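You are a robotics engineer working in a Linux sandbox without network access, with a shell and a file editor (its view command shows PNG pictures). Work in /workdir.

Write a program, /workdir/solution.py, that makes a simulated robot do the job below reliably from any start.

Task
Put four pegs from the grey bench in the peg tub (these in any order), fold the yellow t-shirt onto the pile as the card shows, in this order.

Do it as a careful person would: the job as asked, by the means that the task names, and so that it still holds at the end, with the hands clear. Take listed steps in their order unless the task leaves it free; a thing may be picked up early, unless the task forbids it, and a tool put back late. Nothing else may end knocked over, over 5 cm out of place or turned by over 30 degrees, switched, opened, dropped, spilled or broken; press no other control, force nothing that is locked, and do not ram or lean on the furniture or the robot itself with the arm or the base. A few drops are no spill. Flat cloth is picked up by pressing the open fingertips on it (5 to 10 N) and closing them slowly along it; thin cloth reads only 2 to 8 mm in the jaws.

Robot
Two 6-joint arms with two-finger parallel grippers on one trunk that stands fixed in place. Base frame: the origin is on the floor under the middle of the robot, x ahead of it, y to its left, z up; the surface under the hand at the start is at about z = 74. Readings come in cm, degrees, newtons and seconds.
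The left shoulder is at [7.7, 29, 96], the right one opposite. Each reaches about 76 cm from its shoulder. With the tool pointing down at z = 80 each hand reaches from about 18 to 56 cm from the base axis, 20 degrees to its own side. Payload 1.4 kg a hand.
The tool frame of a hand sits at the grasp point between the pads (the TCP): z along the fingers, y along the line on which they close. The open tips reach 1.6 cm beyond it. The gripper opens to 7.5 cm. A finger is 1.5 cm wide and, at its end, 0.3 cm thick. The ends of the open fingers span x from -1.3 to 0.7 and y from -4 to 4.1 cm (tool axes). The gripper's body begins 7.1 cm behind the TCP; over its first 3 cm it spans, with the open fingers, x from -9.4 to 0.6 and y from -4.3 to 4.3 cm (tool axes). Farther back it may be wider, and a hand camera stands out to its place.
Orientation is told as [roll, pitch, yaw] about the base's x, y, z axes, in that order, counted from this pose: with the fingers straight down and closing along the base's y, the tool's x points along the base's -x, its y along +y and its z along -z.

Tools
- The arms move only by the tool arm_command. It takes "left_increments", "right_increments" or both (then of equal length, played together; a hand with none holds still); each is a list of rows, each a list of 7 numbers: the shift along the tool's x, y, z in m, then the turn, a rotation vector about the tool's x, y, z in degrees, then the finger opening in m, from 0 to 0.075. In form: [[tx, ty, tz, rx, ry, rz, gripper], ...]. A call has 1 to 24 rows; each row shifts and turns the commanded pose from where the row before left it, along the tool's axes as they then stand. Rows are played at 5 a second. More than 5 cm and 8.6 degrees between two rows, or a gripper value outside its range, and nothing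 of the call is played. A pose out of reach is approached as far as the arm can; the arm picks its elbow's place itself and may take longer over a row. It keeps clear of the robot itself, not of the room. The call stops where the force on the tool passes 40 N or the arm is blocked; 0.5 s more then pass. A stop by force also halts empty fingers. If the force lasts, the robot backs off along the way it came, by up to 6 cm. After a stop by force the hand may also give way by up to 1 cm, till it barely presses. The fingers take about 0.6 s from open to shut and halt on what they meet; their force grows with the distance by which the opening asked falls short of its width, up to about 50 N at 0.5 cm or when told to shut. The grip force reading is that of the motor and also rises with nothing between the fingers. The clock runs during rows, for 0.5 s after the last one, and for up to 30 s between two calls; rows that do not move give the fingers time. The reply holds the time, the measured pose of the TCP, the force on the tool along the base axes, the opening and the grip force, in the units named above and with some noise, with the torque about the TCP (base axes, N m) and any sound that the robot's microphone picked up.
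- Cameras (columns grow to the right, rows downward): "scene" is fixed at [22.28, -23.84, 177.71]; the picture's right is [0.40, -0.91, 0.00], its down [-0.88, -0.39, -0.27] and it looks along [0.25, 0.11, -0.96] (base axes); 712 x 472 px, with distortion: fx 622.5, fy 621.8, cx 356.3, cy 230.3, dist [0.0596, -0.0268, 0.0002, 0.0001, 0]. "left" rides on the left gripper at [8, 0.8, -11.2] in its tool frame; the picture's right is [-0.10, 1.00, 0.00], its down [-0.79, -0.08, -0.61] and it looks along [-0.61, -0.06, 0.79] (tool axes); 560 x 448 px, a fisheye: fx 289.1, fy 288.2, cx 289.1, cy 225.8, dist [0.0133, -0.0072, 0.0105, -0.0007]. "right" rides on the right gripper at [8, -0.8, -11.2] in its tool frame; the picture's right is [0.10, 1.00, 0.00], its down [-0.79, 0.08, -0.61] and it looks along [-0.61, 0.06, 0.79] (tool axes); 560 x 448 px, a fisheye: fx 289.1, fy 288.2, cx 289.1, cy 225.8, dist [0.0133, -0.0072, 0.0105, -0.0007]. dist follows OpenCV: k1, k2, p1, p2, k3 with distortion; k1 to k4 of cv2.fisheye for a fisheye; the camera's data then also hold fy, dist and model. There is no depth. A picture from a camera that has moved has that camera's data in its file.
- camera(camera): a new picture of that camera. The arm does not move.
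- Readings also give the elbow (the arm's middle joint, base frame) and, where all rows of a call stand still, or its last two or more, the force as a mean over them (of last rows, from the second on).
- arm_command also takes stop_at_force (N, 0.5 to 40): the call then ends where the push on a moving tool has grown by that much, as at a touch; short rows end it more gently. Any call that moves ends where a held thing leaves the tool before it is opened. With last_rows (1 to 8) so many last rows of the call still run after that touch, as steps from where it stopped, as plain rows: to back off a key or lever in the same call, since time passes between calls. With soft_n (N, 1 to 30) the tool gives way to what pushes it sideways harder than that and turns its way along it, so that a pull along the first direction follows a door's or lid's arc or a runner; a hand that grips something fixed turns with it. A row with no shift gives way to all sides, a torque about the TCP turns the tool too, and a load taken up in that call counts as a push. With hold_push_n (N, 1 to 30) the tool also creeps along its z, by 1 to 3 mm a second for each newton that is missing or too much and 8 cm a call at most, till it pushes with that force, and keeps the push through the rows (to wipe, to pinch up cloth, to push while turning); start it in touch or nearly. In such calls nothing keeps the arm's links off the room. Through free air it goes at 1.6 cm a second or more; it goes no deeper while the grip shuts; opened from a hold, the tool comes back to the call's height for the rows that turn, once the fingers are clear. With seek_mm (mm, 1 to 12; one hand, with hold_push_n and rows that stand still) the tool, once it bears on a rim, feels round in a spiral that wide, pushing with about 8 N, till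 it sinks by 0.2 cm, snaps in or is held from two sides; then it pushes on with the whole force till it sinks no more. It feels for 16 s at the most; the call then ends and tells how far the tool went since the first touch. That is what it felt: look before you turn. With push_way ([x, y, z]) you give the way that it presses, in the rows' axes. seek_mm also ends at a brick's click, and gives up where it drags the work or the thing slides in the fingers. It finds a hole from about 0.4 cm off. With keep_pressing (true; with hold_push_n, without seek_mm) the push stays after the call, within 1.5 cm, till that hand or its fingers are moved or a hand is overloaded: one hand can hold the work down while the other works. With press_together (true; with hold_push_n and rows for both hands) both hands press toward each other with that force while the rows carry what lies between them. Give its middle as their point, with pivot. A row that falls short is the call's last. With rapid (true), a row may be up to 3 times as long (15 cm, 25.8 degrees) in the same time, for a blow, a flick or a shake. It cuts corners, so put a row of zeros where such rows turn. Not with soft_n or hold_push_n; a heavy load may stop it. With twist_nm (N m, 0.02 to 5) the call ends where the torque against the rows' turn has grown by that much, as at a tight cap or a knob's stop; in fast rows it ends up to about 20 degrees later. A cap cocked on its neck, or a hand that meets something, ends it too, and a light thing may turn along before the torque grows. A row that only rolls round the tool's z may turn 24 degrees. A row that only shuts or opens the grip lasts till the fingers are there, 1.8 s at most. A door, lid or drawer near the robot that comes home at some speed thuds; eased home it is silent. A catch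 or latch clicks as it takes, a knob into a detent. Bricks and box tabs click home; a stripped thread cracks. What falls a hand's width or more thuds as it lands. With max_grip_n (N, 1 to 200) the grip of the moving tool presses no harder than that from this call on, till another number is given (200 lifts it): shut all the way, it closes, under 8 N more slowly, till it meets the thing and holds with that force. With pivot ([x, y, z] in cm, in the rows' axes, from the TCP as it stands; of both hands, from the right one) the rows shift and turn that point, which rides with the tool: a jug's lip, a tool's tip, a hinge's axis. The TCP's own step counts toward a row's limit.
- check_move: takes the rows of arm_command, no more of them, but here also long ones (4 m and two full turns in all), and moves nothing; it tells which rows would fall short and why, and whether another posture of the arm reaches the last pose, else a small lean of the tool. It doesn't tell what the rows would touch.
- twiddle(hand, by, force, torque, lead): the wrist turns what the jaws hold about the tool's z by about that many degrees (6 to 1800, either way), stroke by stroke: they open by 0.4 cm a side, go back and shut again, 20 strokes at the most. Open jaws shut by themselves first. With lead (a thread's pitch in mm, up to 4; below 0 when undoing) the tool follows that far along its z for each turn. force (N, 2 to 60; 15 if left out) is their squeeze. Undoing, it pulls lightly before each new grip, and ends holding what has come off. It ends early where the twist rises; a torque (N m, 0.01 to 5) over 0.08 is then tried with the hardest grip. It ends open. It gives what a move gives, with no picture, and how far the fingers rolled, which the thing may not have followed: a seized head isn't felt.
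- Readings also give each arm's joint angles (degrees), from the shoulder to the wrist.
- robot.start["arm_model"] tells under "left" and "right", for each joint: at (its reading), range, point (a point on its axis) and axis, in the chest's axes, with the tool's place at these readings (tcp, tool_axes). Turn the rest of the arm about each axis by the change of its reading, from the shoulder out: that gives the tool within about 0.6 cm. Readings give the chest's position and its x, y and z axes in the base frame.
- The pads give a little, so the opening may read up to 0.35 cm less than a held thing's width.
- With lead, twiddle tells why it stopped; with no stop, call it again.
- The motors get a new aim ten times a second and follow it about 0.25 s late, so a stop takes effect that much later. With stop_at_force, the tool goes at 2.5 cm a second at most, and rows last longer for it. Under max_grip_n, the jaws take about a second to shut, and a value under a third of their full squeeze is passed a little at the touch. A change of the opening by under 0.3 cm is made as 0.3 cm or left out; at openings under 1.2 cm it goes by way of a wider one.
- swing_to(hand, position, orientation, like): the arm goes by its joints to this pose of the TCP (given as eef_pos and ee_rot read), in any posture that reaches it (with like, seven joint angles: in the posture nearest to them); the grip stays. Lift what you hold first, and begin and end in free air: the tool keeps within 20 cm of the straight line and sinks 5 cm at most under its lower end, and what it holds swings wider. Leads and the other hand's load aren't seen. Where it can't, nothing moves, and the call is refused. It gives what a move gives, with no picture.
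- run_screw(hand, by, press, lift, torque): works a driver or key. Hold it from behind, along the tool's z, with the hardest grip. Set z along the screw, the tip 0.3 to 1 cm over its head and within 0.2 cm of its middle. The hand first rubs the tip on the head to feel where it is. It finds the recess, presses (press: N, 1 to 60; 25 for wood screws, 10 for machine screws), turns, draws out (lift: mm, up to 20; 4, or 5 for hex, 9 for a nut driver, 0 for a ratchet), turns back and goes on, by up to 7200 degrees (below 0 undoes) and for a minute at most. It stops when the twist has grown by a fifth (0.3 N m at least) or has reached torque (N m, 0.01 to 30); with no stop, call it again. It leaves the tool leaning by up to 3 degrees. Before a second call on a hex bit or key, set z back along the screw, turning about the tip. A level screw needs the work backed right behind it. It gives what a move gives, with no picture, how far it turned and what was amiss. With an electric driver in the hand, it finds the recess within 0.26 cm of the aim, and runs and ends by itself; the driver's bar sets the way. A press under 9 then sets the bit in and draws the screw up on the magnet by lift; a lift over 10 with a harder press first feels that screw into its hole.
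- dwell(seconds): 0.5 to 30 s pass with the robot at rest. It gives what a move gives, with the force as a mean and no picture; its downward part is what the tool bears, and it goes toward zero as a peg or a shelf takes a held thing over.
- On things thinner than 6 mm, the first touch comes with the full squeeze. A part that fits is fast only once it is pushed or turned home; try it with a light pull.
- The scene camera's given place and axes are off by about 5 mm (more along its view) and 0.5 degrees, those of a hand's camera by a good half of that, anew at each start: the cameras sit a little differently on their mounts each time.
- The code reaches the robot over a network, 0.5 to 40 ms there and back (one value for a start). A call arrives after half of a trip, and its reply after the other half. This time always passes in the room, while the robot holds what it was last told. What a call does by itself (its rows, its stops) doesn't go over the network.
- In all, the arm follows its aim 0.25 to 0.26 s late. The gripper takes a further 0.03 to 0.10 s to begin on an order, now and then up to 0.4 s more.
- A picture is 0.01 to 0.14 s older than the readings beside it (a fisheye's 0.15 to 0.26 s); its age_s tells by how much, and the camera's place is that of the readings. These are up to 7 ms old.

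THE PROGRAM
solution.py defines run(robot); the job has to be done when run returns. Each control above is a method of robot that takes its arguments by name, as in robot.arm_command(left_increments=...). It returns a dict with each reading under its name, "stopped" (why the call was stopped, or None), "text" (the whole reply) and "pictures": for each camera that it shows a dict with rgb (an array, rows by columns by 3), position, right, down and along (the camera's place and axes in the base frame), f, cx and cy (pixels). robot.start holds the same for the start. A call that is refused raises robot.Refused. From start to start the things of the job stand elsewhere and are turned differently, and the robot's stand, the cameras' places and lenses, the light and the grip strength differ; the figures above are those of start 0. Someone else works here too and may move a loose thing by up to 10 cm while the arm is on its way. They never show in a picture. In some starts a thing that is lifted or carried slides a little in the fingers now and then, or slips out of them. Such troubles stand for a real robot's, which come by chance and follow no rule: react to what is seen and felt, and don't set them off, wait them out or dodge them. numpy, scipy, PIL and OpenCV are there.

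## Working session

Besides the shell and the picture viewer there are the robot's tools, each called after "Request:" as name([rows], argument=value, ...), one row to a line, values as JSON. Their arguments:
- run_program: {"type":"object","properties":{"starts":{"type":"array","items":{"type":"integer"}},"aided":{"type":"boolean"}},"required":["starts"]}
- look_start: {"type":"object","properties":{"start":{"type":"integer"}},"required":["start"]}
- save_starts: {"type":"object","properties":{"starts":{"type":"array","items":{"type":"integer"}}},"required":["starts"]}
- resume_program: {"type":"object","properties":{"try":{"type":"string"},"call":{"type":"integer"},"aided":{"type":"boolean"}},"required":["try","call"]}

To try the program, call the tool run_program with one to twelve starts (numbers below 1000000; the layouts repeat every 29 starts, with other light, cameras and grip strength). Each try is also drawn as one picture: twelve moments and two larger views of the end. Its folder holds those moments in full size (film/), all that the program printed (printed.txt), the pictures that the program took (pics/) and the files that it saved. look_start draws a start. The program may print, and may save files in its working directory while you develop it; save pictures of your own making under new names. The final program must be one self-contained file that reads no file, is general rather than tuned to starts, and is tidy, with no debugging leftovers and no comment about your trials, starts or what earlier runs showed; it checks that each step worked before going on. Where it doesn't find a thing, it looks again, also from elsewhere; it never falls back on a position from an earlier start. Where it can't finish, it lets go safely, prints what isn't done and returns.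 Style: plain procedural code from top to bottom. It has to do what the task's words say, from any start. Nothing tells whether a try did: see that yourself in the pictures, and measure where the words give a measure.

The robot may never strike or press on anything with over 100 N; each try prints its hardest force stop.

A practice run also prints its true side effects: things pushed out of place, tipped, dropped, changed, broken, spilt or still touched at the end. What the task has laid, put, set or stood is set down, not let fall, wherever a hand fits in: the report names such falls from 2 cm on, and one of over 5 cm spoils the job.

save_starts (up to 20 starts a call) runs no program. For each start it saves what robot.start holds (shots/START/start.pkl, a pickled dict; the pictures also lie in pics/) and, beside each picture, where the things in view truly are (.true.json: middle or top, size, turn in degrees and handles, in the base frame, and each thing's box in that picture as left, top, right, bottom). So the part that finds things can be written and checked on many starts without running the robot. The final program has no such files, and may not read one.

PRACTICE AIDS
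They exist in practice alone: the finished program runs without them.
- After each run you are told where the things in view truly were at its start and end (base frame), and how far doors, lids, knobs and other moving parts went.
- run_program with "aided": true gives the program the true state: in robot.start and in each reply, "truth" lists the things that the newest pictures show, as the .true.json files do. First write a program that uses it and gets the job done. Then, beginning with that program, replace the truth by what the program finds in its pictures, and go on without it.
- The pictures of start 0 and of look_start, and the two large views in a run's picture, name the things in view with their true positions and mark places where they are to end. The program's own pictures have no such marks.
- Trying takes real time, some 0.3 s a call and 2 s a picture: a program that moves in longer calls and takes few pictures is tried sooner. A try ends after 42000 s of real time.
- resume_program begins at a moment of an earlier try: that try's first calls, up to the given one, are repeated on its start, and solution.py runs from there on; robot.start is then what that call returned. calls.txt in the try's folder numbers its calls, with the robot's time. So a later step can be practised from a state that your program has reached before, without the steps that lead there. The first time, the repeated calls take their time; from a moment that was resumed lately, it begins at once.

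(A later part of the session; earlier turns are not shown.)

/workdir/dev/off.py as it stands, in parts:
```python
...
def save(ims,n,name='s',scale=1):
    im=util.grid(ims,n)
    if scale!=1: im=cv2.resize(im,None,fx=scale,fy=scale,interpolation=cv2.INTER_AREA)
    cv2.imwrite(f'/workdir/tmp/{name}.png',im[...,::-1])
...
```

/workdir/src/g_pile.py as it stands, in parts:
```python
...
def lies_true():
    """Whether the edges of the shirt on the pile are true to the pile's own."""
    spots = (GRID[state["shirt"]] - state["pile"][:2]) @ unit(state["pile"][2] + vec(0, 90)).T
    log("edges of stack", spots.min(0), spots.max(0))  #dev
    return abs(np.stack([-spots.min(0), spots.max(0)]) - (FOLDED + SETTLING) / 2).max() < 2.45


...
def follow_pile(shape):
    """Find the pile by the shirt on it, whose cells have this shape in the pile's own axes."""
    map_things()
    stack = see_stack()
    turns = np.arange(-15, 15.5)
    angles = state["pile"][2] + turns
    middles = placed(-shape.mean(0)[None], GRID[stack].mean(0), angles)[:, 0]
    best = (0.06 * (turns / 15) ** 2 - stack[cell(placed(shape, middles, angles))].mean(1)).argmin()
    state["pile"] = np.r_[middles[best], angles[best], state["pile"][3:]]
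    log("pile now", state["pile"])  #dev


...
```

Request:
run_program(starts=[1000,1001,1002,1003,1004,1005,1006,1007,1008,1009,1010,1011])

```text
start 1000: the program ran to its end; ended at 957 s after 633 calls; force stops 1, the hardest at 48 N; side effects: none; picture: runs/061_start1000/film.png
truly, at the start (base frame, cm): peg middle [31.4, 6.5, 74.8], turned 8.0 degrees; peg tub middle [63.2, 17.5, 76.3], turned 102.0 degrees; peg middle [28.4, 24.5, 74.8], turned -6.0 degrees; peg middle [39.8, 14.7, 74.8], turned 27.0 degrees; peg middle [51.0, 5.5, 74.8], turned 142.0 degrees; yellow t-shirt middle [44.5, -19.5, 76.2], its own corners (two of the hem, then the upper outer ends) [[39.7, -22.2, 74.3], [44.9, -18.9, 74.2], [48.3, -25.4, 74.1], [39.3, -8.4, 74.2]], the middle of its top edge [48.9, -15.7, 74.2], 22% lying open; folded green t-shirt middle [44.1, -49.1, 77.1], turned -85.0 degrees
truly, at the end (base frame, cm): peg middle [64.4, 18.3, 75.2], turned -27.0 degrees; peg tub middle [63.6, 16.9, 76.3], turned 92.0 degrees; peg middle [64.1, 16.6, 75.2], turned 153.0 degrees; peg middle [62.7, 15.2, 75.2], turned 150.0 degrees; peg middle [63.0, 17.4, 76.8], turned -65.0 degrees; yellow t-shirt middle [42.7, -47.3, 79.7], its own corners (two of the hem, then the upper outer ends) [[51.4, -39.2, 78.6], [49.1, -50.9, 78.9], [45.2, -49.9, 79.2], [45.4, -40.8, 79.7]], the middle of its top edge [54.5, -48.5, 78.4], 29% lying open; folded green t-shirt middle [43.4, -48.2, 77.1], turned -84.0 degrees; folded blue t-shirt middle [43.6, -48.5, 75.0], turned -86.0 degrees

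start 1001: the program ran to its end; ended at 1092 s after 706 calls; force stops 0; side effects: none; picture: runs/061_start1001/film.png
truly, at the start (base frame, cm): peg middle [41.6, 3.1, 74.8], turned 22.0 degrees; peg tub middle [60.8, 19.2, 76.3], turned 124.0 degrees; peg middle [43.6, 22.1, 74.8], turned -4.0 degrees; peg middle [51.1, -5.3, 74.8], turned -164.0 degrees; peg middle [44.8, 17.5, 74.8], turned 16.0 degrees; yellow t-shirt middle [53.5, -18.7, 76.2], its own corners (two of the hem, then the upper outer ends) [[49.2, -22.1, 74.3], [53.8, -18.0, 74.2], [58.2, -23.9, 74.1], [46.5, -8.6, 74.2]], the middle of its top edge [57.1, -14.1, 74.2], 22% lying open
truly, at the end (base frame, cm): peg middle [61.4, 18.4, 75.2], turned -21.0 degrees; peg tub middle [60.8, 18.2, 76.3], turned 110.0 degrees; peg middle [60.7, 16.4, 75.2], turned 170.0 degrees; peg middle [61.9, 20.1, 76.1], turned -31.0 degrees; peg middle [60.5, 16.8, 76.8], turned -17.0 degrees; yellow t-shirt middle [62.3, -58.7, 79.8], its own corners (two of the hem, then the upper outer ends) [[67.5, -54.9, 79.5], [71.7, -62.4, 78.7], [72.0, -62.7, 78.9], [67.1, -56.6, 79.3]], the middle of its top edge [72.9, -53.0, 78.2], 28% lying open

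start 1002: the program ran to its end; ended at 288 s after 207 calls; force stops 0; side effects: none; picture: runs/061_start1002/film.png
truly, at the start (base frame, cm): peg middle [49.1, -10.8, 74.8], turned -35.0 degrees; peg tub middle [62.0, -24.3, 76.3], turned 129.0 degrees; peg middle [37.1, -25.4, 74.8], turned -53.0 degrees; peg middle [46.4, -15.4, 74.8], turned -33.0 degrees; peg middle [38.5, -16.1, 74.8], turned -18.0 degrees; yellow t-shirt middle [33.8, -45.0, 76.2], its own corners (two of the hem, then the upper outer ends) [[28.3, -44.5, 74.3], [34.4, -44.7, 74.2], [33.5, -52.0, 74.1], [35.8, -32.9, 74.2]], the middle of its top edge [39.5, -44.3, 74.2], 22% lying open; folding card middle [44.2, -73.4, 87.3], turned -125.0 degrees
truly, at the end (base frame, cm): peg middle [62.1, -22.8, 75.2], turned 3.0 degrees; peg tub middle [62.0, -24.3, 76.3], turned 129.0 degrees; peg middle [62.5, -25.4, 75.2], turned 5.0 degrees; peg middle [62.0, -22.7, 76.8], turned 4.0 degrees; peg middle [62.6, -25.3, 76.8], turned 5.0 degrees; yellow t-shirt middle [33.8, -45.0, 76.2], its own corners (two of the hem, then the upper outer ends) [[28.3, -44.5, 74.3], [34.4, -44.7, 74.2], [33.5, -52.0, 74.1], [35.8, -32.9, 74.2]], the middle of its top edge [39.5, -44.3, 74.2], 22% lying open
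Stopped, as too little of the bench lies within reach of both hands. Not done: fold the shirt; lay it on the pile.

start 1003: the program ran to its end; ended at 941 s after 607 calls; force stops 1, the hardest at 40 N; side effects: none; picture: runs/061_start1003/film.png
truly, at the start (base frame, cm): peg middle [60.2, 15.8, 74.8], turned 150.0 degrees; peg tub middle [49.1, -3.9, 76.3], turned 112.0 degrees; peg middle [33.7, 12.1, 74.8], turned -39.0 degrees; peg middle [46.5, 10.4, 74.8], turned -14.0 degrees; peg middle [47.1, 19.9, 74.8], turned 35.0 degrees; yellow t-shirt middle [52.2, -31.2, 76.2], its own corners (two of the hem, then the upper outer ends) [[47.8, -34.6, 74.3], [52.5, -30.5, 74.2], [56.8, -36.4, 74.1], [45.2, -21.0, 74.2]], the middle of its top edge [55.8, -26.7, 74.2], 22% lying open
truly, at the end (base frame, cm): peg middle [50.5, -3.6, 75.2], turned -60.0 degrees; peg tub middle [48.9, -4.5, 76.3], turned 104.0 degrees; peg middle [48.6, -4.2, 75.2], turned -64.0 degrees; peg middle [49.7, -4.1, 76.8], turned 111.0 degrees; peg middle [47.1, -5.3, 75.2], turned -64.0 degrees; yellow t-shirt middle [55.9, -60.1, 79.8], its own corners (two of the hem, then the upper outer ends) [[59.6, -51.7, 79.3], [66.9, -62.9, 78.9], [62.5, -58.7, 79.2], [58.4, -57.0, 79.8]], the middle of its top edge [65.7, -53.1, 78.2], 27% lying open

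start 1004: the program ran to its end; ended at 1493 s after 916 calls; force stops 0; side effects: none; picture: runs/061_start1004/film.png
truly, at the start (base frame, cm): peg middle [42.9, 23.0, 74.8], turned 4.0 degrees; peg tub middle [58.9, 18.7, 76.3], turned 109.0 degrees; peg middle [38.2, 18.9, 74.8], turned -6.0 degrees; peg middle [37.5, 1.0, 74.8], turned 8.0 degrees; peg middle [47.2, 31.4, 74.8], turned 4.0 degrees; yellow t-shirt middle [56.8, -9.5, 76.2], its own corners (two of the hem, then the upper outer ends) [[52.8, -13.4, 74.3], [57.0, -8.8, 74.2], [62.0, -14.3, 74.1], [48.8, -0.1, 74.2]], the middle of its top edge [60.0, -4.7, 74.2], 22% lying open
truly, at the end (base frame, cm): peg middle [59.9, 19.6, 75.2], turned -12.0 degrees; peg tub middle [59.4, 18.1, 76.3], turned 104.0 degrees; peg middle [60.2, 17.8, 75.2], turned -12.0 degrees; peg middle [59.8, 20.0, 76.8], turned -14.0 degrees; peg middle [59.2, 16.4, 75.2], turned -12.0 degrees; yellow t-shirt middle [50.6, -53.4, 79.6], its own corners (two of the hem, then the upper outer ends) [[56.5, -51.6, 78.7], [55.5, -62.9, 79.9], [57.9, -57.7, 78.3], [57.2, -50.9, 79.6]], the middle of its top edge [63.1, -51.6, 78.2], 30% lying open

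start 1005: the program ran to its end; ended at 2684 s after 1726 calls; force stops 0; side effects: none; picture: runs/061_start1005/film.png
truly, at the start (base frame, cm): peg middle [51.3, 19.7, 74.8], turned 132.0 degrees; peg tub middle [49.3, 1.1, 76.3], turned -68.0 degrees; peg middle [38.6, 23.5, 74.8], turned -15.0 degrees; peg middle [32.8, 15.8, 74.8], turned 25.0 degrees; peg middle [35.0, 7.7, 74.8], turned -34.0 degrees; yellow t-shirt middle [49.5, -28.5, 76.2], its own corners (two of the hem, then the upper outer ends) [[44.1, -29.8, 74.3], [50.0, -28.0, 74.2], [51.6, -35.1, 74.1], [47.3, -16.3, 74.2]], the middle of its top edge [54.6, -25.8, 74.2], 22% lying open
truly, at the end (base frame, cm): peg middle [50.0, 1.2, 75.2], turned -57.0 degrees; peg tub middle [48.5, 0.1, 76.3], turned -84.0 degrees; peg middle [49.0, -0.3, 75.2], turned 122.0 degrees; peg middle [49.9, 1.6, 76.8], turned -52.0 degrees; peg middle [46.8, -0.4, 75.2], turned -62.0 degrees; yellow t-shirt middle [44.8, -61.3, 79.7], its own corners (two of the hem, then the upper outer ends) [[48.5, -56.6, 80.0], [45.0, -69.2, 79.4], [52.2, -64.8, 78.2], [52.1, -58.6, 78.3]], the middle of its top edge [57.4, -61.3, 79.1], 31% lying open; folded green t-shirt middle [45.5, -63.1, 77.1], turned -96.0 degrees; folded blue t-shirt middle [45.4, -64.1, 75.0], turned -98.0 degrees

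start 1006: the program ran to its end; ended at 1137 s after 700 calls; force stops 0; side effects: none; picture: runs/061_start1006/film.png
truly, at the start (base frame, cm): peg middle [57.8, 30.7, 74.8], turned -178.0 degrees; peg tub middle [56.0, 3.4, 76.3], turned 109.0 degrees; peg middle [43.1, 12.1, 74.8], turned 37.0 degrees; peg middle [53.1, 20.9, 74.8], turned 1.0 degrees; peg middle [37.9, 29.7, 74.8], turned -8.0 degrees; yellow t-shirt middle [53.2, -20.7, 76.2], its own corners (two of the hem, then the upper outer ends) [[47.8, -21.8, 74.3], [53.8, -20.3, 74.2], [55.0, -27.5, 74.1], [51.6, -8.5, 74.2]], the middle of its top edge [58.5, -18.4, 74.2], 22% lying open
truly, at the end (base frame, cm): peg middle [57.5, 4.1, 75.2], turned -32.0 degrees; peg tub middle [56.5, 2.3, 76.3], turned 109.0 degrees; peg middle [57.3, 2.4, 75.2], turned -31.0 degrees; peg middle [57.2, 4.1, 76.8], turned 150.0 degrees; peg middle [55.7, 1.1, 75.2], turned -34.0 degrees; yellow t-shirt middle [55.8, -43.5, 79.7], its own corners (two of the hem, then the upper outer ends) [[58.2, -39.9, 79.8], [62.9, -46.9, 78.5], [66.0, -47.6, 78.2], [63.4, -39.9, 78.2]], the middle of its top edge [67.0, -39.3, 77.4], 29% lying open

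start 1007: the program ran to its end; ended at 1342 s after 864 calls; force stops 0; side effects: none; picture: runs/061_start1007/film.png
truly, at the start (base frame, cm): peg middle [58.8, -15.4, 74.8], turned -164.0 degrees; peg tub middle [44.4, 2.7, 76.3], turned 82.0 degrees; peg middle [38.1, -22.1, 74.8], turned 5.0 degrees; peg middle [27.6, 4.1, 74.8], turned -19.0 degrees; peg middle [27.5, -7.2, 74.8], turned 10.0 degrees; yellow t-shirt middle [42.8, -39.3, 76.2], its own corners (two of the hem, then the upper outer ends) [[38.4, -42.7, 74.3], [43.1, -38.6, 74.2], [47.3, -44.6, 74.1], [36.0, -29.0, 74.2]], the middle of its top edge [46.5, -34.8, 74.2], 22% lying open
truly, at the end (base frame, cm): peg middle [43.3, 4.3, 75.2], turned 28.0 degrees; peg tub middle [44.3, 2.5, 76.3], turned 73.0 degrees; peg middle [45.1, 1.1, 75.2], turned -147.0 degrees; peg middle [44.7, 2.8, 75.2], turned -147.0 degrees; peg middle [43.4, 2.1, 76.8], turned -146.0 degrees; yellow t-shirt middle [41.1, -72.0, 79.8], its own corners (two of the hem, then the upper outer ends) [[49.3, -71.7, 79.9], [46.6, -81.0, 78.4], [45.0, -68.5, 80.3], [43.7, -74.0, 78.6]], the middle of its top edge [51.3, -76.6, 78.3], 26% lying open; folded green t-shirt middle [42.4, -72.7, 77.1], turned -109.0 degrees; folded blue t-shirt middle [42.0, -73.2, 75.0], turned -111.0 degrees

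start 1008: the program ran to its end; ended at 1104 s after 716 calls; force stops 1, the hardest at 40 N; side effects: none; picture: runs/061_start1008/film.png
truly, at the start (base frame, cm): peg middle [29.8, 10.2, 74.8], turned 20.0 degrees; peg tub middle [41.9, 1.4, 76.3], turned -87.0 degrees; peg middle [28.7, -8.1, 74.8], turned 25.0 degrees; peg middle [38.9, 20.0, 74.8], turned -39.0 degrees; peg middle [51.6, 5.5, 74.8], turned -77.0 degrees; yellow t-shirt middle [54.6, -29.5, 76.2], its own corners (two of the hem, then the upper outer ends) [[49.4, -31.6, 74.3], [55.0, -29.0, 74.2], [57.5, -35.9, 74.1], [50.9, -17.8, 74.2]], the middle of its top edge [59.4, -26.3, 74.2], 22% lying open
truly, at the end (base frame, cm): peg middle [43.7, 0.7, 75.2], turned -58.0 degrees; peg tub middle [43.0, 1.0, 76.3], turned -98.0 degrees; peg middle [42.2, 0.1, 75.2], turned -58.0 degrees; peg middle [44.7, 2.1, 75.2], turned -58.0 degrees; peg middle [41.2, -0.2, 76.8], turned 118.0 degrees; yellow t-shirt middle [41.6, -66.6, 79.9], its own corners (two of the hem, then the upper outer ends) [[47.8, -62.1, 79.2], [49.0, -65.2, 78.9], [49.1, -71.0, 78.9], [44.4, -61.3, 80.5]], the middle of its top edge [52.4, -62.4, 78.3], 25% lying open; folded green t-shirt middle [43.0, -66.4, 77.1], turned -67.0 degrees; folded blue t-shirt middle [43.0, -66.7, 75.0], turned -69.0 degrees

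start 1009: the program ran to its end; ended at 883 s after 592 calls; force stops 0; side effects: none; picture: runs/061_start1009/film.png
truly, at the start (base frame, cm): peg middle [53.8, -0.9, 74.8], turned 29.0 degrees; peg tub middle [44.5, 16.0, 76.3], turned -90.0 degrees; peg middle [30.0, 23.8, 74.8], turned -14.0 degrees; peg middle [32.8, 10.3, 74.8], turned 92.0 degrees; peg middle [41.6, 27.3, 74.8], turned -176.0 degrees; yellow t-shirt middle [48.2, -28.5, 76.2], its own corners (two of the hem, then the upper outer ends) [[42.7, -29.5, 74.3], [48.7, -28.1, 74.2], [49.8, -35.4, 74.1], [46.9, -16.3, 74.2]], the middle of its top edge [53.5, -26.3, 74.2], 22% lying open
truly, at the end (base frame, cm): peg middle [44.8, 15.8, 75.2], turned 151.0 degrees; peg tub middle [44.2, 15.4, 76.3], turned -85.0 degrees; peg middle [43.6, 13.6, 75.2], turned -21.0 degrees; peg middle [45.3, 15.2, 76.8], turned 137.0 degrees; peg middle [43.4, 13.4, 76.8], turned -25.0 degrees; yellow t-shirt middle [39.9, -53.7, 79.7], its own corners (two of the hem, then the upper outer ends) [[50.3, -45.3, 78.4], [47.0, -61.3, 79.1], [42.5, -59.7, 80.0], [41.8, -51.9, 78.6]], the middle of its top edge [51.3, -52.9, 78.4], 28% lying open; folded green t-shirt middle [40.3, -54.2, 77.1], turned -91.0 degrees; folded blue t-shirt middle [40.2, -55.0, 75.0], turned -92.0 degrees

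start 1010: the program ran to its end; ended at 1642 s after 1029 calls; force stops 1, the hardest at 40 N; side effects: none; picture: runs/061_start1010/film.png
truly, at the start (base frame, cm): peg middle [44.4, 16.3, 74.8], turned -101.0 degrees; peg tub middle [56.3, 18.5, 76.3], turned -30.0 degrees; peg middle [40.5, 26.1, 74.8], turned -2.0 degrees; peg middle [42.6, 7.0, 74.8], turned -13.0 degrees; peg middle [37.3, 13.4, 74.8], turned -8.0 degrees; yellow t-shirt middle [56.8, -26.3, 76.2], its own corners (two of the hem, then the upper outer ends) [[52.1, -29.3, 74.3], [57.1, -25.7, 74.2], [60.9, -32.0, 74.1], [50.9, -15.5, 74.2]], the middle of its top edge [60.9, -22.2, 74.2], 22% lying open
truly, at the end (base frame, cm): peg middle [57.1, 18.9, 75.2], turned -34.0 degrees; peg tub middle [56.1, 17.8, 76.3], turned -37.0 degrees; peg middle [56.3, 17.4, 75.2], turned 147.0 degrees; peg middle [56.7, 19.3, 76.8], turned -23.0 degrees; peg middle [55.2, 15.9, 76.0], turned -25.0 degrees; yellow t-shirt middle [56.6, -52.1, 79.6], its own corners (two of the hem, then the upper outer ends) [[68.3, -44.8, 77.0], [59.2, -63.0, 79.6], [60.0, -57.4, 79.2], [59.6, -51.8, 79.4]], the middle of its top edge [67.0, -56.9, 78.3], 29% lying open

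start 1011: the program ran to its end; ended at 1338 s after 823 calls; force stops 0; side effects: none; picture: runs/061_start1011/film.png
truly, at the start (base frame, cm): peg middle [39.3, 17.2, 74.8], turned -3.0 degrees; peg tub middle [64.1, 15.0, 76.3], turned -42.0 degrees; peg middle [44.5, 1.8, 74.8], turned 16.0 degrees; peg middle [34.0, 27.6, 74.8], turned -4.0 degrees; peg middle [45.6, 11.1, 74.8], turned 21.0 degrees; yellow t-shirt middle [51.1, -14.3, 76.2], its own corners (two of the hem, then the upper outer ends) [[47.1, -18.2, 74.3], [51.3, -13.6, 74.2], [56.2, -19.1, 74.1], [43.1, -4.9, 74.2]], the middle of its top edge [54.3, -9.5, 74.2], 22% lying open
truly, at the end (base frame, cm): peg middle [64.4, 15.9, 75.2], turned -7.0 degrees; peg tub middle [64.6, 14.5, 76.3], turned -38.0 degrees; peg middle [65.2, 13.9, 75.2], turned -3.0 degrees; peg middle [64.7, 16.9, 76.7], turned -6.0 degrees; peg middle [63.9, 14.6, 76.8], turned 2.0 degrees; yellow t-shirt middle [49.3, -49.8, 79.8], its own corners (two of the hem, then the upper outer ends) [[55.6, -47.4, 79.3], [57.4, -58.1, 78.1], [54.8, -51.0, 80.6], [53.1, -46.8, 80.5]], the middle of its top edge [60.2, -45.5, 78.3], 28% lying open
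```

```bash
cd /workdir; for s in $(seq 1000 1011); do echo "== $s $(cat runs/061_start$s/printed.txt | head -2)"; grep -E "checkpoint (flat|hem|pile|home)|verdict|neat| out |edges of stack| off |STOP|trouble|pile now" runs/061_start$s/log.txt | cut -d' ' -f2- | cut -c1-70 | sed 's/checkpoint /#/; s/edges of stack/E/; s/stopped in row//; s/pile now/P/' | tr '\n' ';' | cut -c1-1100; echo; tail -1 runs/061_start$s/log.txt | cut -c1-40; done; cat dev/fin2.py
```

```text
== 1000 
#flat;STOP None ["right hand out of reach, approached as far as the arm can:;#hem;neat [20.7,17.7] 92.6;out [1.2,0.3] [0.5,0.8];off [0.1,0.8] -4.3;E [-10.7,-8.9] [11.4,10.1];neat [21.7,19.0] 91.9;out [1.1,0.7] [0.7,0.7];#pile;P [42.2,-36.0,-4.0,21.1,17.9];STOP  2 (right hand): the force on the tool passed its l;P [42.2,-36.1,-4.0,21.1,17.9];P [42.7,-47.8,10.0,21.1,17.9];#home;out [0.8,0.5] [1.2,0.7];verdict True;

622:941/3272 rim left 0.5 [65.3,38.0] [6
== 1001 
trouble a peg was missed;#flat;STOP None ["left hand out of reach, approached as far as the arm can: ;STOP None ["left hand out of reach, approached as far as the arm can: ;#hem;neat [20.2,17.8] 94.9;out [0.2,0.5] [0.5,0.5];off [0.1,0.1] 9.0;E [-11.2,-9.7] [11.4,10.0];neat [22.7,19.6] 83.8;out [0.7,1.3] [1.5,0.6];#pile;P [57.9,-46.5,34.6,21.6,17.7];P [64.0,-58.6,20.6,21.6,17.7];#home;out [0.8,1.2] [1.5,1.0];verdict True;

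696:1077/3539 rim left 0.5 [60.7,37.4] [
== 1002 Stopped, as too little of the bench lies within reach of both hands. Not done: fold the shirt; lay it on the pile.


== 1003 
#flat;#hem;neat [20.8,19.0] 90.0;out [0.5,1.0] [1.5,0.4];off [-0.1,-0.8] -3.1;E [-10.2,-9.8] [10.9,8.8];neat [20.6,17.5] 92.4;out [0.6,0.7] [1.0,1.0];#pile;P [51.6,-47.5,5.6,21.2,17.5];STOP  2 (right hand): the force on the tool passed its l;P [51.7,-48.4,8.6,21.2,17.5];P [56.2,-59.2,33.6,21.2,17.5];#home;out [0.8,0.8] [1.2,1.1];verdict True;

596:917/3098 rim left 0.4 [65.9,32.8] [4
== 1004 
#flat;#hem;neat [20.8,18.4] 90.4;out [1.2,0.5] [0.7,0.6];off [0.5,-0.2] 1.6;E [-10.5,-10.8] [12.4,9.6];neat [23.1,20.2] 84.1;out [0.7,1.3] [1.2,0.5];#pile;P [50.1,-41.6,4.1,21.2,17.7];P [50.3,-54.0,-2.4,21.2,17.7];#home;out [1.2,0.5] [0.8,1.2];verdict True;

906:1478/5219 rim left 0.5 [59.3,41.7] [
== 1005 
trouble a peg was missed;STOP  15 (left hand): the arm was blocked; the commanded;trouble  15 (left hand): the arm was blocked; the comman;STOP  15 (left hand): the arm was blocked; the commanded;trouble  15 (left hand): the arm was blocked; the comman;STOP  15 (left hand): the arm was blocked; the commanded;trouble  15 (left hand): the arm was blocked; the comman;STOP  15 (left hand): the arm was blocked; the commanded;trouble  15 (left hand): the arm was blocked; the comman;STOP  15 (left hand): the arm was blocked; the commanded;trouble  15 (left hand): the arm was blocked; the comman;STOP None ["left hand out of reach, approached as far as the arm can: ;#flat;#hem;neat [21.8,18.5] 87.9;out [1.0,0.8] [1.0,1.0];STOP  24 (left hand): the arm was blocked; the commanded;trouble  24 (left hand): the arm was blocked; the comman;#pile;verdict False;#flat;#hem;neat [20.0,17.2] 93.0;out [1.1,0.7] [0.6,0.7];off [0.1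,0.9] -0.3;E [-11.4,-9.4] [12.6,10.6];neat [23.9,19.8] 87.7;out [1.2,0.6] [0.8,1.1];#pile;P [43.8,-39.8,7.0,21.0,17.5];P [44.7,-51.5,0.0,21.0,17.5];P [44.0,-64.3,-5.5,21.0,17.5];

1715:2661/9620 rim left 0.5 [67.8,30.4] 
== 1006 
#flat;STOP None ["right hand out of reach, approached as far as the arm can:;STOP None ["right hand out of reach, approached as far as the arm can:;#hem;neat [20.8,17.4] 91.3;out [1.1,0.7] [0.6,0.8];off [0.6,0.7] 6.9;E [-11.0,-8.7] [12.9,10.5];neat [23.5,19.1] 84.4;out [0.7,0.8] [1.4,0.9];#pile;P [54.5,-44.2,14.9,21.5,17.7];#home;out [1.4,0.7] [1.5,1.2];verdict True;

690:1120/3960 rim left 0.5 [61.9,44.1] [
== 1007 
#flat;#hem;neat [20.8,20.8] 83.2;#flat;#hem;neat [20.5,17.7] 93.0;out [0.6,0.5] [1.3,0.6];off [-0.7,-0.6] 1.8;E [-10.7,-9.5] [10.0,8.7];neat [20.3,18.4] 90.0;out [0.7,0.5] [1.3,0.9];#pile;P [45.5,-47.0,-4.2,20.8,17.5];P [43.8,-60.6,-12.2,20.8,17.5];P [39.5,-73.8,-19.2,20.8,17.5];#home;out [1.7,0.7] [0.6,0.6];verdict True;

854:1326/4706 rim left 0.5 [70.2,16.5] [
== 1008 
trouble a peg was missed;#flat;#hem;neat [21.6,17.1] 92.1;out [0.7,0.7] [1.5,0.4];off [-0.3,-0.0] 0.4;E [-10.6,-8.0] [11.3,8.2];neat [21.4,16.5] 89.9;out [0.6,0.4] [1.5,0.8];#pile;P [41.9,-50.5,-19.0,20.9,17.6];P [40.7,-54.4,-13.5,20.9,17.6];STOP  3 (right hand): the force on the tool passed its l;P [40.8,-58.6,0.3,20.9,17.6];P [43.3,-66.4,25.3,20.9,17.6];#home;out [0.6,0.6] [1.3,0.7];verdict True;

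706:1088/3353 rim left 0.4 [66.2,26.1] [
== 1009 
#flat;#hem;neat [21.2,18.9] 90.8;out [1.3,0.6] [0.5,0.7];off [0.3,0.7] -4.2;E [-10.2,-9.5] [11.8,10.5];neat [20.7,20.5] 86.1;out [1.2,0.9] [0.8,0.9];#pile;P [42.2,-42.0,-21.0,21.0,17.7];P [39.5,-56.2,0.0,21.0,17.7];#home;out [1.0,1.0] [0.6,0.8];verdict True;

582:868/3212 rim left 0.5 [58.8,38.2] [4
== 1010 
#flat;#hem;neat [20.4,20.1] 87.5;#flat;#hem;neat [20.8,18.2] 91.6;out [1.2,0.5] [0.6,1.4];off [0.1,1.2] -7.9;E [-10.6,-9.3] [11.4,11.4];neat [21.8,20.5] 85.8;out [1.2,1.0] [0.7,0.8];#pile;P [46.8,-45.2,1.5,21.0,17.8];P [47.0,-50.8,3.0,21.0,17.8];STOP  2 (right hand): the force on the tool passed its l;P [47.3,-50.8,3.0,21.0,17.8];P [55.9,-51.9,-17.5,21.0,17.8];#home;out [1.3,1.3] [1.0,0.7];verdict True;

1019:1628/5477 rim left 0.4 [58.2,38.8] 
== 1011 
trouble the shirt clings to a hand;#flat;STOP None ["right hand out of reach, approached as far as the arm can:;#hem;neat [21.0,18.8] 92.7;out [0.5,0.7] [1.0,0.5];off [-0.3,-0.5] 1.5;E [-10.2,-10.5] [10.6,9.4];neat [20.9,19.4] 87.9;out [1.0,0.8] [1.3,0.6];#pile;P [49.6,-48.9,14.7,21.0,17.5];#home;out [0.9,0.8] [1.3,0.5];verdict True;

813:1323/5040 rim left 0.3 [64.5,42.9] [
"""fin2.py run starts: sides, packet and FIRST stack"""
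from off import *
run=sys.argv[1]; ims=[]; H=64; Z=2
for st in sys.argv[2:]:
    L=open(f'runs/{run}_start{st}/log.txt').read().split('\n'); n=0; want={}
    for l in L:
        m=re.match(r'\S+ seen (\d+)',l)
        if m: n=int(m[1])
        m=re.match(r'\S+ checkpoint (flat|sides|hem)',l)
        if m: want[m[1]]=n
        if re.match(r'\S+ stack',l): want.setdefault('stack',n)
    row=[]
    for n in want.values():
        im,m,t,call=pickle.loads(zlib.decompress(open(f'runs/{run}_start{st}/top{n:02d}.pkl','rb').read())); r,c=np.argwhere(m).mean(0).astype(int)
        h=112 if m.sum()*CELL**2>520 else H
        im=np.pad(im,((h,h),(h,h),(0,0)))[r:r+2*h,c:c+2*h]; S=200; z=S/2/h; im=cv2.resize(im,(S,S),interpolation=cv2.INTER_AREA if z<1 else cv2.INTER_CUBIC)
        cv2.putText(im,f"{st}/{n} z{t.get('top_z')}",(2,12),0,.4,(255,255,255),1); row.append(im)
    ims+=row+[np.zeros((200,200,3),np.uint8)]*(4-len(row))
save(ims,8)
```

```bash
cd /workdir && ls runs/061_start1000/film runs/061_start1000/pics | tail -24; python3 -c "
from PIL import Image
import glob
for f in sorted(glob.glob('/workdir/runs/061_start1000/film/*'))[-4:]+['/workdir/runs/061_start1000/film.png']: print(f, Image.open(f).size)"; cat dev/off.py | head -40
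```

```text
594_right.json
594_right.png
597_right.json
597_right.png
600_right.json
600_right.png
620_right.json
620_right.png
623_right.json
623_right.png
642_right.json
642_right.png
662_right.json
662_right.png
665_right.json
665_right.png
669_left.json
669_left.png
672_left.json
672_left.png
681_left.json
681_left.png
685_left.json
685_left.png
/workdir/runs/061_start1000/film/08_564s.png (640, 400)
/workdir/runs/061_start1000/film/09_743s.png (640, 400)
/workdir/runs/061_start1000/film/10_824s.png (640, 400)
/workdir/runs/061_start1000/film/11_957s.png (640, 400)
/workdir/runs/061_start1000/film.png (1280, 1000)
"""offline access to src/*"""
import sys,glob,pickle,time,types; sys.path.insert(0,'/workdir/dev')
import util
for f in sorted(glob.glob('/workdir/src/*.py')): exec(compile(open(f).read(),f,'exec'))
QUIET=[0]
def log(*a):
    if not QUIET[0]: print(*[np.round(x, 1).tolist() if isinstance(x, (np.ndarray, np.floating, float)) else x for x in a])
def boot(st): wake(types.SimpleNamespace(start=pickle.load(open(f'/workdir/shots/{st%29}/start.pkl','rb'))))
def views10(st):
    import an10
    boot(st); V,pegs=an10.load(st); out=[]
    for h,tag,cam,rj,aj,oj in V:
        if tag=='quick': continue
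        place,frame=state['mount'][h]; axes=frame_of(cam)@frame.T
        out.append(dict(cam,hand=h,tag=tag,motors=solve(h,cam['position']-axes@place,axes,limited=False),hidden=SHUT_FINGERS,other=oj))
    return out,pegs
def show(colours): return np.clip(np.exp(colours)*130,0,255).astype(np.uint8)
def px(xy):
    r,c=cell(np.asarray(xy,float)[...,:2]); return np.stack([c,r],-1).astype(np.int32)
def save(ims,n,name='s',scale=1):
    im=util.grid(ims,n)
    if scale!=1: im=cv2.resize(im,None,fx=scale,fy=scale,interpolation=cv2.INTER_AREA)
    cv2.imwrite(f'/workdir/tmp/{name}.png',im[...,::-1])
import zlib,os,re
def load_run(run,st):
    """views of a run with pictures, state offsets set from log"""
    d=f'/workdir/runs/{run}_start{st}'; boot(st)
    V=pickle.load(open(d+'/views.pkl','rb')); F=sorted((f for f in glob.glob(d+'/pics/*.png') if not os.path.basename(f).startswith('000')),key=lambda f:int(os.path.basename(f).split('_')[0]))
    F=F[:len(V)]
    import json
    for h in HANDS:
        p=json.load(open(d+f'/pics/000_{h}.json')); p={k:np.array(v) if isinstance(v,list) else v for k,v in p.items()}
    F=[f for v,f in zip(V,F) if v]; V=[v for v in V if v]
    for v,f in zip(V,F): v['rgb']=cv2.imread(f)[...,::-1].copy(); v['call']=int(os.path.basename(f).split('_')[0])-1
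    m=re.search(r'(\d+):.*calibrated \d+ \S+ (\[.*?\]) (\[.*?\])',open(d+'/log.txt').read())
    if m:
        x=np.array(eval(m[2])).reshape(2,9)
        for h,e in zip(HANDS,x): state['offsets'][h],state['skew'][h]=e[:6],e[6:]
        state['pile_top']=eval(m[3])[2]; state['cal_call']=int(m[1])
    for h in HANDS:
```

View /workdir/runs/061_start1000/film.png

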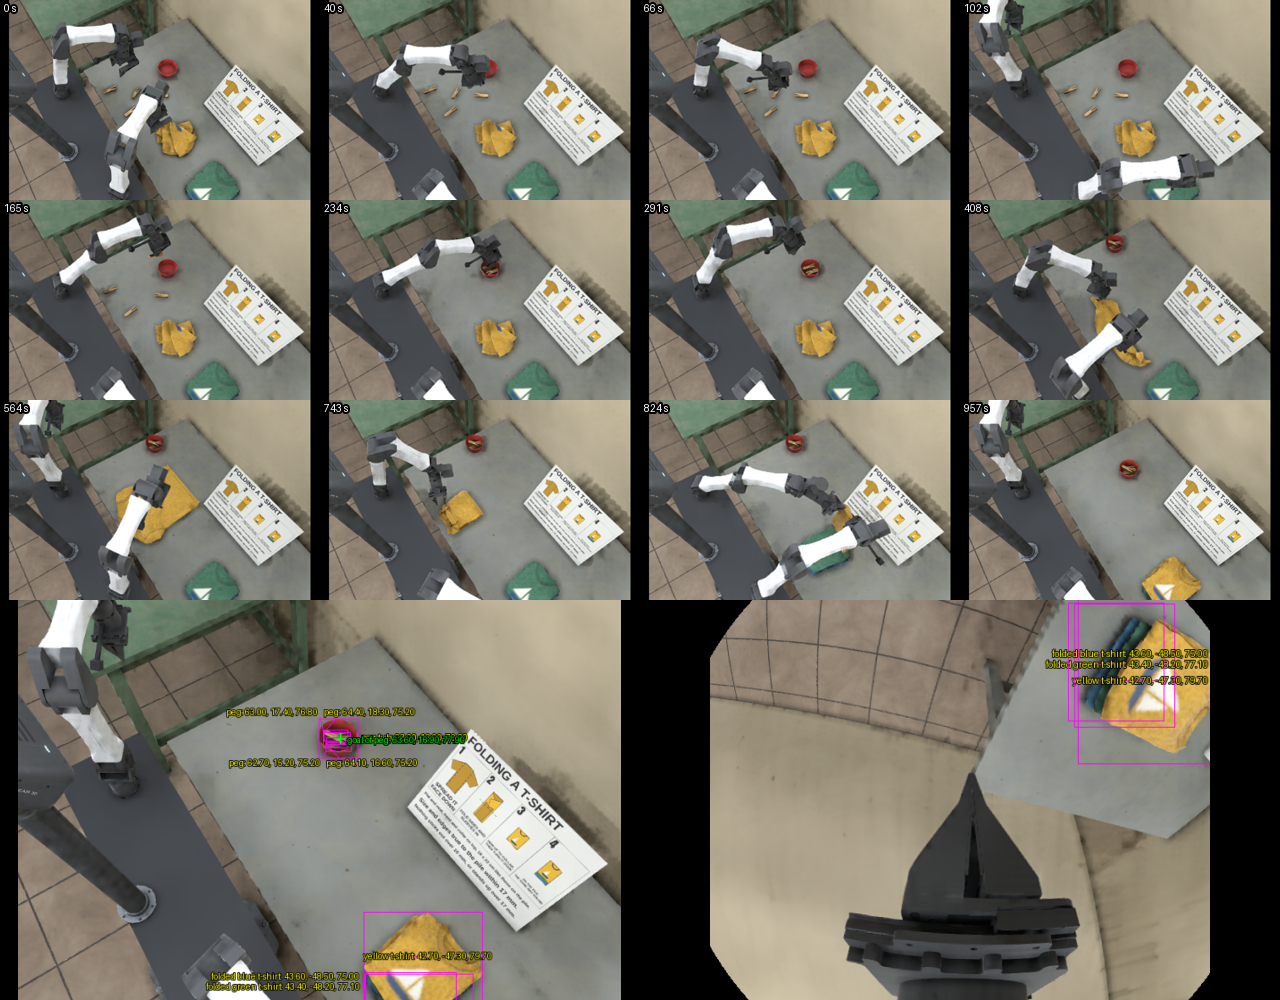

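```bash
cd /workdir && cat > dev/fin3.py <<'E'
"""fin3.py run starts: last hand picture of the stack (crop) for each start, and the one at the dock"""
from off import *
run=sys.argv[1]; ims=[]
for st in sys.argv[2:]:
    d=f'runs/{run}_start{st}'; F=sorted(glob.glob(d+'/pics/*_right.png'),key=lambda f:int(os.path.basename(f).split('_')[0]))
    got=[]
    for f in F[::-1][:25]:
        im=cv2.imread(f)[...,::-1]; hsv=cv2.cvtColor(im,cv2.COLOR_RGB2HSV)
        y=((hsv[...,0]>12)&(hsv[...,0]<32)&(hsv[...,1]>120)&(hsv[...,2]>70)).astype(np.uint8)
        y=cv2.morphologyEx(y,cv2.MORPH_CLOSE,np.ones((7,7)))
        n,lab,s,c=cv2.connectedComponentsWithStats(y)
        if n<2: continue
        k=1+s[1:,4].argmax(); x0,y0,w,h,a=s[k]
        if a>6000 and x0>60 and y0>3 and x0+w<500 and abs(x0+w/2-290)<70:
            cx,cy=int(x0+w/2),int(y0+h/2); R=int(max(w,h)*.62); p=np.pad(im,((R,R),(R,R),(0,0)))[cy:cy+2*R,cx:cx+2*R]
            p=cv2.resize(p,(330,330),interpolation=cv2.INTER_CUBIC); cv2.putText(p,f"{st} {os.path.basename(f)[:-10]}",(2,14),0,.5,(255,255,255),1); got.append(p); break
    ims+=got or [np.zeros((330,330,3),np.uint8)]
save(ims,4)
E
python3 dev/fin3.py 061 1000 1001 1003 1004 1005 1006 1007 1008 1009 1010 1011; for s in 1005; do grep -E "STOP|trouble|checkpoint|verdict| out |neat" runs/061_start$s/log.txt | cut -c1-330; done
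```

```text
97:143/240 checkpoint known
124:184/300 trouble a peg was missed
275:380/502 checkpoint pegs
387:567/2002 STOP stopped in row 15 (left hand): the arm was blocked; the commanded pose is now the measured one [] [-24.9,-27.1,78.4,73.5,100.8,-28.0] [44.5,-6.5,59.7,82.3,82.4,50.1]
387:567/2002 trouble stopped in row 15 (left hand): the arm was blocked; the commanded pose is now the measured one
705:1092/4487 STOP stopped in row 15 (left hand): the arm was blocked; the commanded pose is now the measured one [] [-24.7,-27.2,78.4,73.5,100.8,-27.8] [44.4,-6.7,59.8,82.3,82.4,50.0]
705:1092/4487 trouble stopped in row 15 (left hand): the arm was blocked; the commanded pose is now the measured one
779:1210/5047 STOP stopped in row 15 (left hand): the arm was blocked; the commanded pose is now the measured one [] [-8.8,29.7,121.6,28.7,90.0,-3.8] [26.7,28.8,123.2,28.0,90.0,31.7]
779:1210/5047 trouble stopped in row 15 (left hand): the arm was blocked; the commanded pose is now the measured one
836:1296/5466 STOP stopped in row 15 (left hand): the arm was blocked; the commanded pose is now the measured one [] [-7.5,29.7,121.7,28.6,90.0,-2.5] [25.6,28.2,124.2,27.5,90.0,30.6]
836:1296/5466 trouble stopped in row 15 (left hand): the arm was blocked; the commanded pose is now the measured one
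895:1391/5832 STOP stopped in row 15 (left hand): the arm was blocked; the commanded pose is now the measured one [] [-4.6,29.6,121.8,28.6,90.0,0.4] [22.9,27.0,126.4,26.6,90.0,27.9]
895:1391/5832 trouble stopped in row 15 (left hand): the arm was blocked; the commanded pose is now the measured one
896:1393/5855 STOP None ["left hand out of reach, approached as far as the arm can: row 1 (row 1: the arm can't take that pose from this posture; short by 0.0 cm and 5.0 degrees)"] [-4.6,30.0,122.7,29.7,92.0,-0.5]
1083:1699/6831 checkpoint flat
1172:1806/7120 checkpoint sides
1194:1846/7256 checkpoint hem
1194:1846/7256 neat [21.8,18.5] 87.9
1194:1846/7256 out [1.0,0.8] [1.0,1.0]
1230:1906/7327 checkpoint docked
1240:1927/7421 STOP stopped in row 24 (left hand): the arm was blocked; the commanded pose is now the measured one [] [-45.0,59.8,29.5,26.9,95.1,50.4] [-9.1,36.2,51.3,72.9,56.6,-99.9]
1240:1927/7421 trouble stopped in row 24 (left hand): the arm was blocked; the commanded pose is now the measured one
1240:1927/7421 checkpoint pile
1240:1927/7421 verdict False
1462:2276/8622 checkpoint flat
1554:2422/9003 checkpoint sides
1575:2460/9173 checkpoint hem
1575:2460/9173 neat [20.0,17.2] 93.0
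1575:2460/9173 out [1.1,0.7] [0.6,0.7]
1611:2519/9244 checkpoint docked
1635:2562/9440 neat [23.9,19.8] 87.7
1635:2562/9440 out [1.2,0.6] [0.8,1.1]
1635:2562/9440 checkpoint pile
1704:2643/9606 checkpoint home
1704:2643/9606 out [1.2,1.0] [0.9,1.0]
1704:2643/9606 verdict True
```

View /workdir/tmp/s.png

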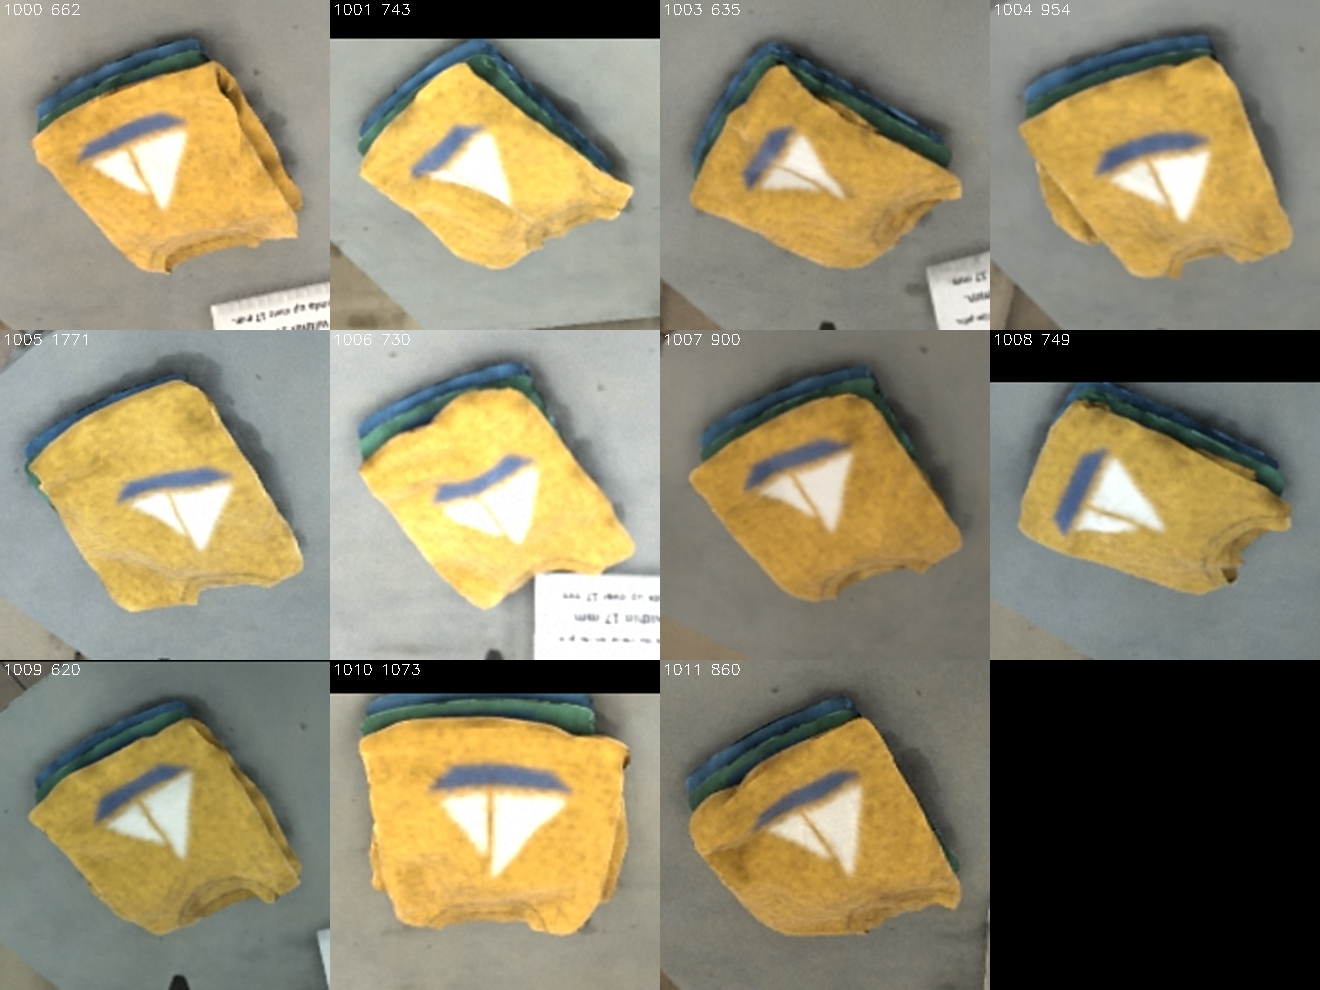

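```bash
cd /workdir && f=runs/061_start1005/log.txt; grep -E "calibrated|spread at" $f | cut -c1-260; for c in 387 705 779 836 895 1240; do echo "-- $c"; grep -B5 -m1 "^$c:.*STOP" $f | cut -c1-150 | head -5; done; for s in 1000 1003 1008 1010; do echo == $s; grep -B6 -A1 "STOP stopped" runs/061_start$s/log.txt | cut -d' ' -f2- | sed 's/stopped in row//; s/(right hand).*measured one//' | cut -c1-110; done
```

```text
94:121/205 calibrated 25 0.2 [-1.4,-0.8,0.8,-6.5,0.1,0.6,-0.7,0.1,0.0,-2.5,0.6,-0.4,-0.8,-0.9,2.3,-0.2,0.1,0.0] [39.5,-62.1,77.6]
262:350/470 spread at [64.0,3.5] 177.5 9.899999618530273
-- 387
381:553/1814 shifts [2.0,0.0,0.0] [0.0,-0.5,0.0]
383:555/1831 press [-0.5,0.3,-0.4,0.6,-3.1] [0.1,0.1,0.3,0.6,3.9]
384:556/1845 press [1.3,-0.1,1.4,0.6,9.0] [0.3,0.2,0.5,0.6,6.2]
385:557/1859 press [1.0,0.0,0.8,0.6,2.6] [0.4,0.3,0.7,0.6,5.7]
386:562/1950 shut 0.4 0.3
-- 705
694:1074/4402 face up False 179.5 True
700:1083/4409 shifts [2.0,0.0,0.0] [0.2,-0.5,0.0]
702:1085/4417 press [-0.7,0.2,-0.6,0.6,-2.6] [0.2,0.1,0.4,0.6,4.2]
703:1086/4426 press [0.8,-0.1,0.7,0.6,4.9] [0.3,0.1,0.6,0.6,5.5]
704:1088/4445 shut 0.3 0.3
-- 779
775:1202/4971 span 40.2 0.4
776:1204/4982 span 43.2 1.0
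777:1204/4996 span 46.2 2.1
777:1204/4996 taut 43.6 False
777:1204/4996 lay two 43.6 [31.5,5.0] -5.0 33.0 0.7
-- 836
832:1289/5389 span 41.5 0.7
833:1290/5398 span 44.5 1.2
834:1291/5408 span 47.5 2.0
834:1291/5408 taut 45.0 False
834:1291/5408 lay two 45.0 [31.5,5.0] -5.0 33.0 1.0
-- 895
891:1384/5768 span 44.6 0.5
892:1385/5777 span 47.6 1.0
893:1386/5784 span 50.6 1.9
893:1386/5784 taut 48.3 False
893:1386/5784 lay two 48.3 [31.5,5.0] -5.0 33.0 0.9
-- 1240
1230:1906/7325 slid
1230:1906/7327 checkpoint docked
1236:1918/7336 shifts [-0.5,0.2,0.0] [-0.8,-0.8,0.0]
1238:1921/7349 press [-0.0,-0.2,0.6,0.5,11.3] [-0.1,-0.1,0.3,0.6,4.1]
1239:1922/7360 shut 0.4 0.4
== 1000
feel -1.0 [-0.2,0.1,0.2] 3.5
feel -1.4 [-0.2,0.1,0.5] 10.3
found -0.9 0
stage [-0.2,0.1,-0.1] -0.8
stage [0.2,1.3,-0.2] 8.7
stage [0.4,3.6,-0.4] 27.7
STOP  2  [] [12.8,42.0,111.8,30.5,111.6,-78.4]
pushed right [25.8,51.5,90.6,49.2,109.0,-58.3] 278.0 [42.7,-48.0,8.0] [0.0,0.0,0.0]
== 1003
feel -0.6 [0.3,0.1,-0.0] 5.0
feel -1.0 [0.3,0.1,0.3] 7.5
feel -1.4 [0.2,0.1,0.6] 12.0
found -0.8 0
stage [0.2,0.0,-0.1] -1.7
stage [0.3,0.8,-0.1] 5.4
STOP  2  [] [-4.0,44.4,104.5,15.1,133.7,67.5]
pushed right [6.8,49.1,92.6,39.5,136.0,91.8] 301.6 [55.7,-59.8,31.6] [0.0,0.0,0.0]
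== 1008
feel -0.6 [0.1,0.0,0.3] 6.0
feel -1.0 [0.1,-0.0,0.7] 12.5
found -0.3 0
stage [-0.0,-0.1,-0.1] -3.2
stage [0.1,0.3,-0.1] -1.8
stage [0.1,0.4,-0.2] -1.1
STOP  3  [] [-23.1,31.2,131.8,-9.7,128.9,51.3]
pushed right [-2.4,44.0,103.3,43.9,134.9,105.8] 295.5 [42.1,-67.3,25.5] [0.0,0.0,0.0]
== 1010
feel 0.2 [0.1,-0.3,-0.1] 3.2
feel -0.2 [0.0,-0.4,-0.1] 2.8
feel -0.6 [0.1,-0.3,-0.0] 12.9
found -0.6 0
stage [0.1,-0.2,-0.2] -2.5
stage [-0.3,-0.3,-0.3] 9.3
STOP  2  [] [-37.2,28.7,143.7,-32.9,65.9,-25.6]
pushed right [-50.1,23.6,149.2,-24.7,54.9,-42.7] -19.5 [55.9,-52.1,-19.5] [0.0,0.0,0.0]
```

```bash
cd /workdir && grep -c "STOP.*blocked" runs/0[3-6]*/log.txt | grep -v ":0"; ls -d runs/0[3-6]*_start* | wc -l; grep -h "STOP.*blocked" runs/0[3-5]*/log.txt | sed 's/the commanded pose is now the measured one//' | cut -c1-190 | head -20; grep -A7 "^387:.*STOP" runs/061_start1005/log.txt | cut -c1-150;  grep -A9 "^1240:.*STOP" runs/061_start1005/log.txt | cut -c1-150; sed -n '386,388p;777,780p;1239,1241p' runs/061_start1005/calls.txt | cut -c1-200
```

```text
runs/030_start116/log.txt:1
runs/030_start118/log.txt:2
runs/052_start251/log.txt:2
runs/053_start280/log.txt:2
runs/061_start1005/log.txt:6
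130
521:810/4043 STOP stopped in row 5 (left hand): the arm was blocked (arm near the other arm);  []
465:692/2559 STOP stopped in row 11 (left hand): the arm was blocked;  []
466:694/2575 STOP stopped in row 2 (left hand): the arm was blocked;  []
271:398/1150 STOP stopped in row 12 (left hand): the arm was blocked;  [] [-8.7,29.5,121.9,28.5,90.0,-3.7] [21.8,26.3,127.5,26.1,90.0,26.8]
731:1180/5172 STOP stopped in row 14 (left hand): the arm was blocked;  [] [-26.1,-26.0,78.2,72.4,100.3,-29.0] [42.7,-7.0,59.9,82.7,82.5,48.3]
407:619/2126 STOP stopped in row 8 (left hand): the arm was blocked;  [] [-32.3,71.6,28.3,39.2,100.1,11.4]
910:1390/6498 STOP stopped in row 10 (left hand): the arm was blocked;  [] [-16.6,68.5,30.7,49.3,105.6,25.3]
387:567/2002 STOP stopped in row 15 (left hand): the arm was blocked; the commanded pose is now the measured one [] [-24.9,-27.1,78.4,73.5,100.8,-28.0
387:567/2002 trouble stopped in row 15 (left hand): the arm was blocked; the commanded pose is now the measured one
390:569/2037 anchor left False [-0.1,0.1,-0.5]
391:570/2044 anchor right False [0.0,-0.1,-0.1]
392:574/2080 strip left [38.5,-17.8] 80.0 52.0 -4.9
407:603/2201 seen 6 area 573 None None
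407:603/2201 pair [[55.4,27.0],[37.5,-17.3]]
407:603/2202 lay two 43.9 [31.5,5.0] -5.0 33.0 0.7
1240:1927/7421 STOP stopped in row 24 (left hand): the arm was blocked; the commanded pose is now the measured one [] [-45.0,59.8,29.5,26.9,95.1,50.4]
1240:1927/7421 trouble stopped in row 24 (left hand): the arm was blocked; the commanded pose is now the measured one
1240:1927/7421 checkpoint pile
1240:1927/7421 verdict False
1243:1930/7452 anchor left False [-0.0,-0.1,-0.0]
1244:1931/7460 anchor right False [-0.2,0.0,-0.1]
1245:1936/7504 strip right [36.8,22.5] -60.0 52.0 11.3
1260:1962/7621 seen 33 area 300 None None
1264:1970/7627 pile [45.1,-25.9] 180.0 20.5 17.5
1266:1972/7629 free [-0.0,-0.0,0.1] 2.0
386 562.5 s arm_command
387 566.6 s arm_command
388 567.7 s arm_command
777 1204.5 s arm_command
778 1205.5 s arm_command
779 1209.5 s arm_command
780 1211.4 s arm_command
1239 1921.6 s arm_command
1240 1927.4 s arm_command
1241 1928.6 s arm_command
```

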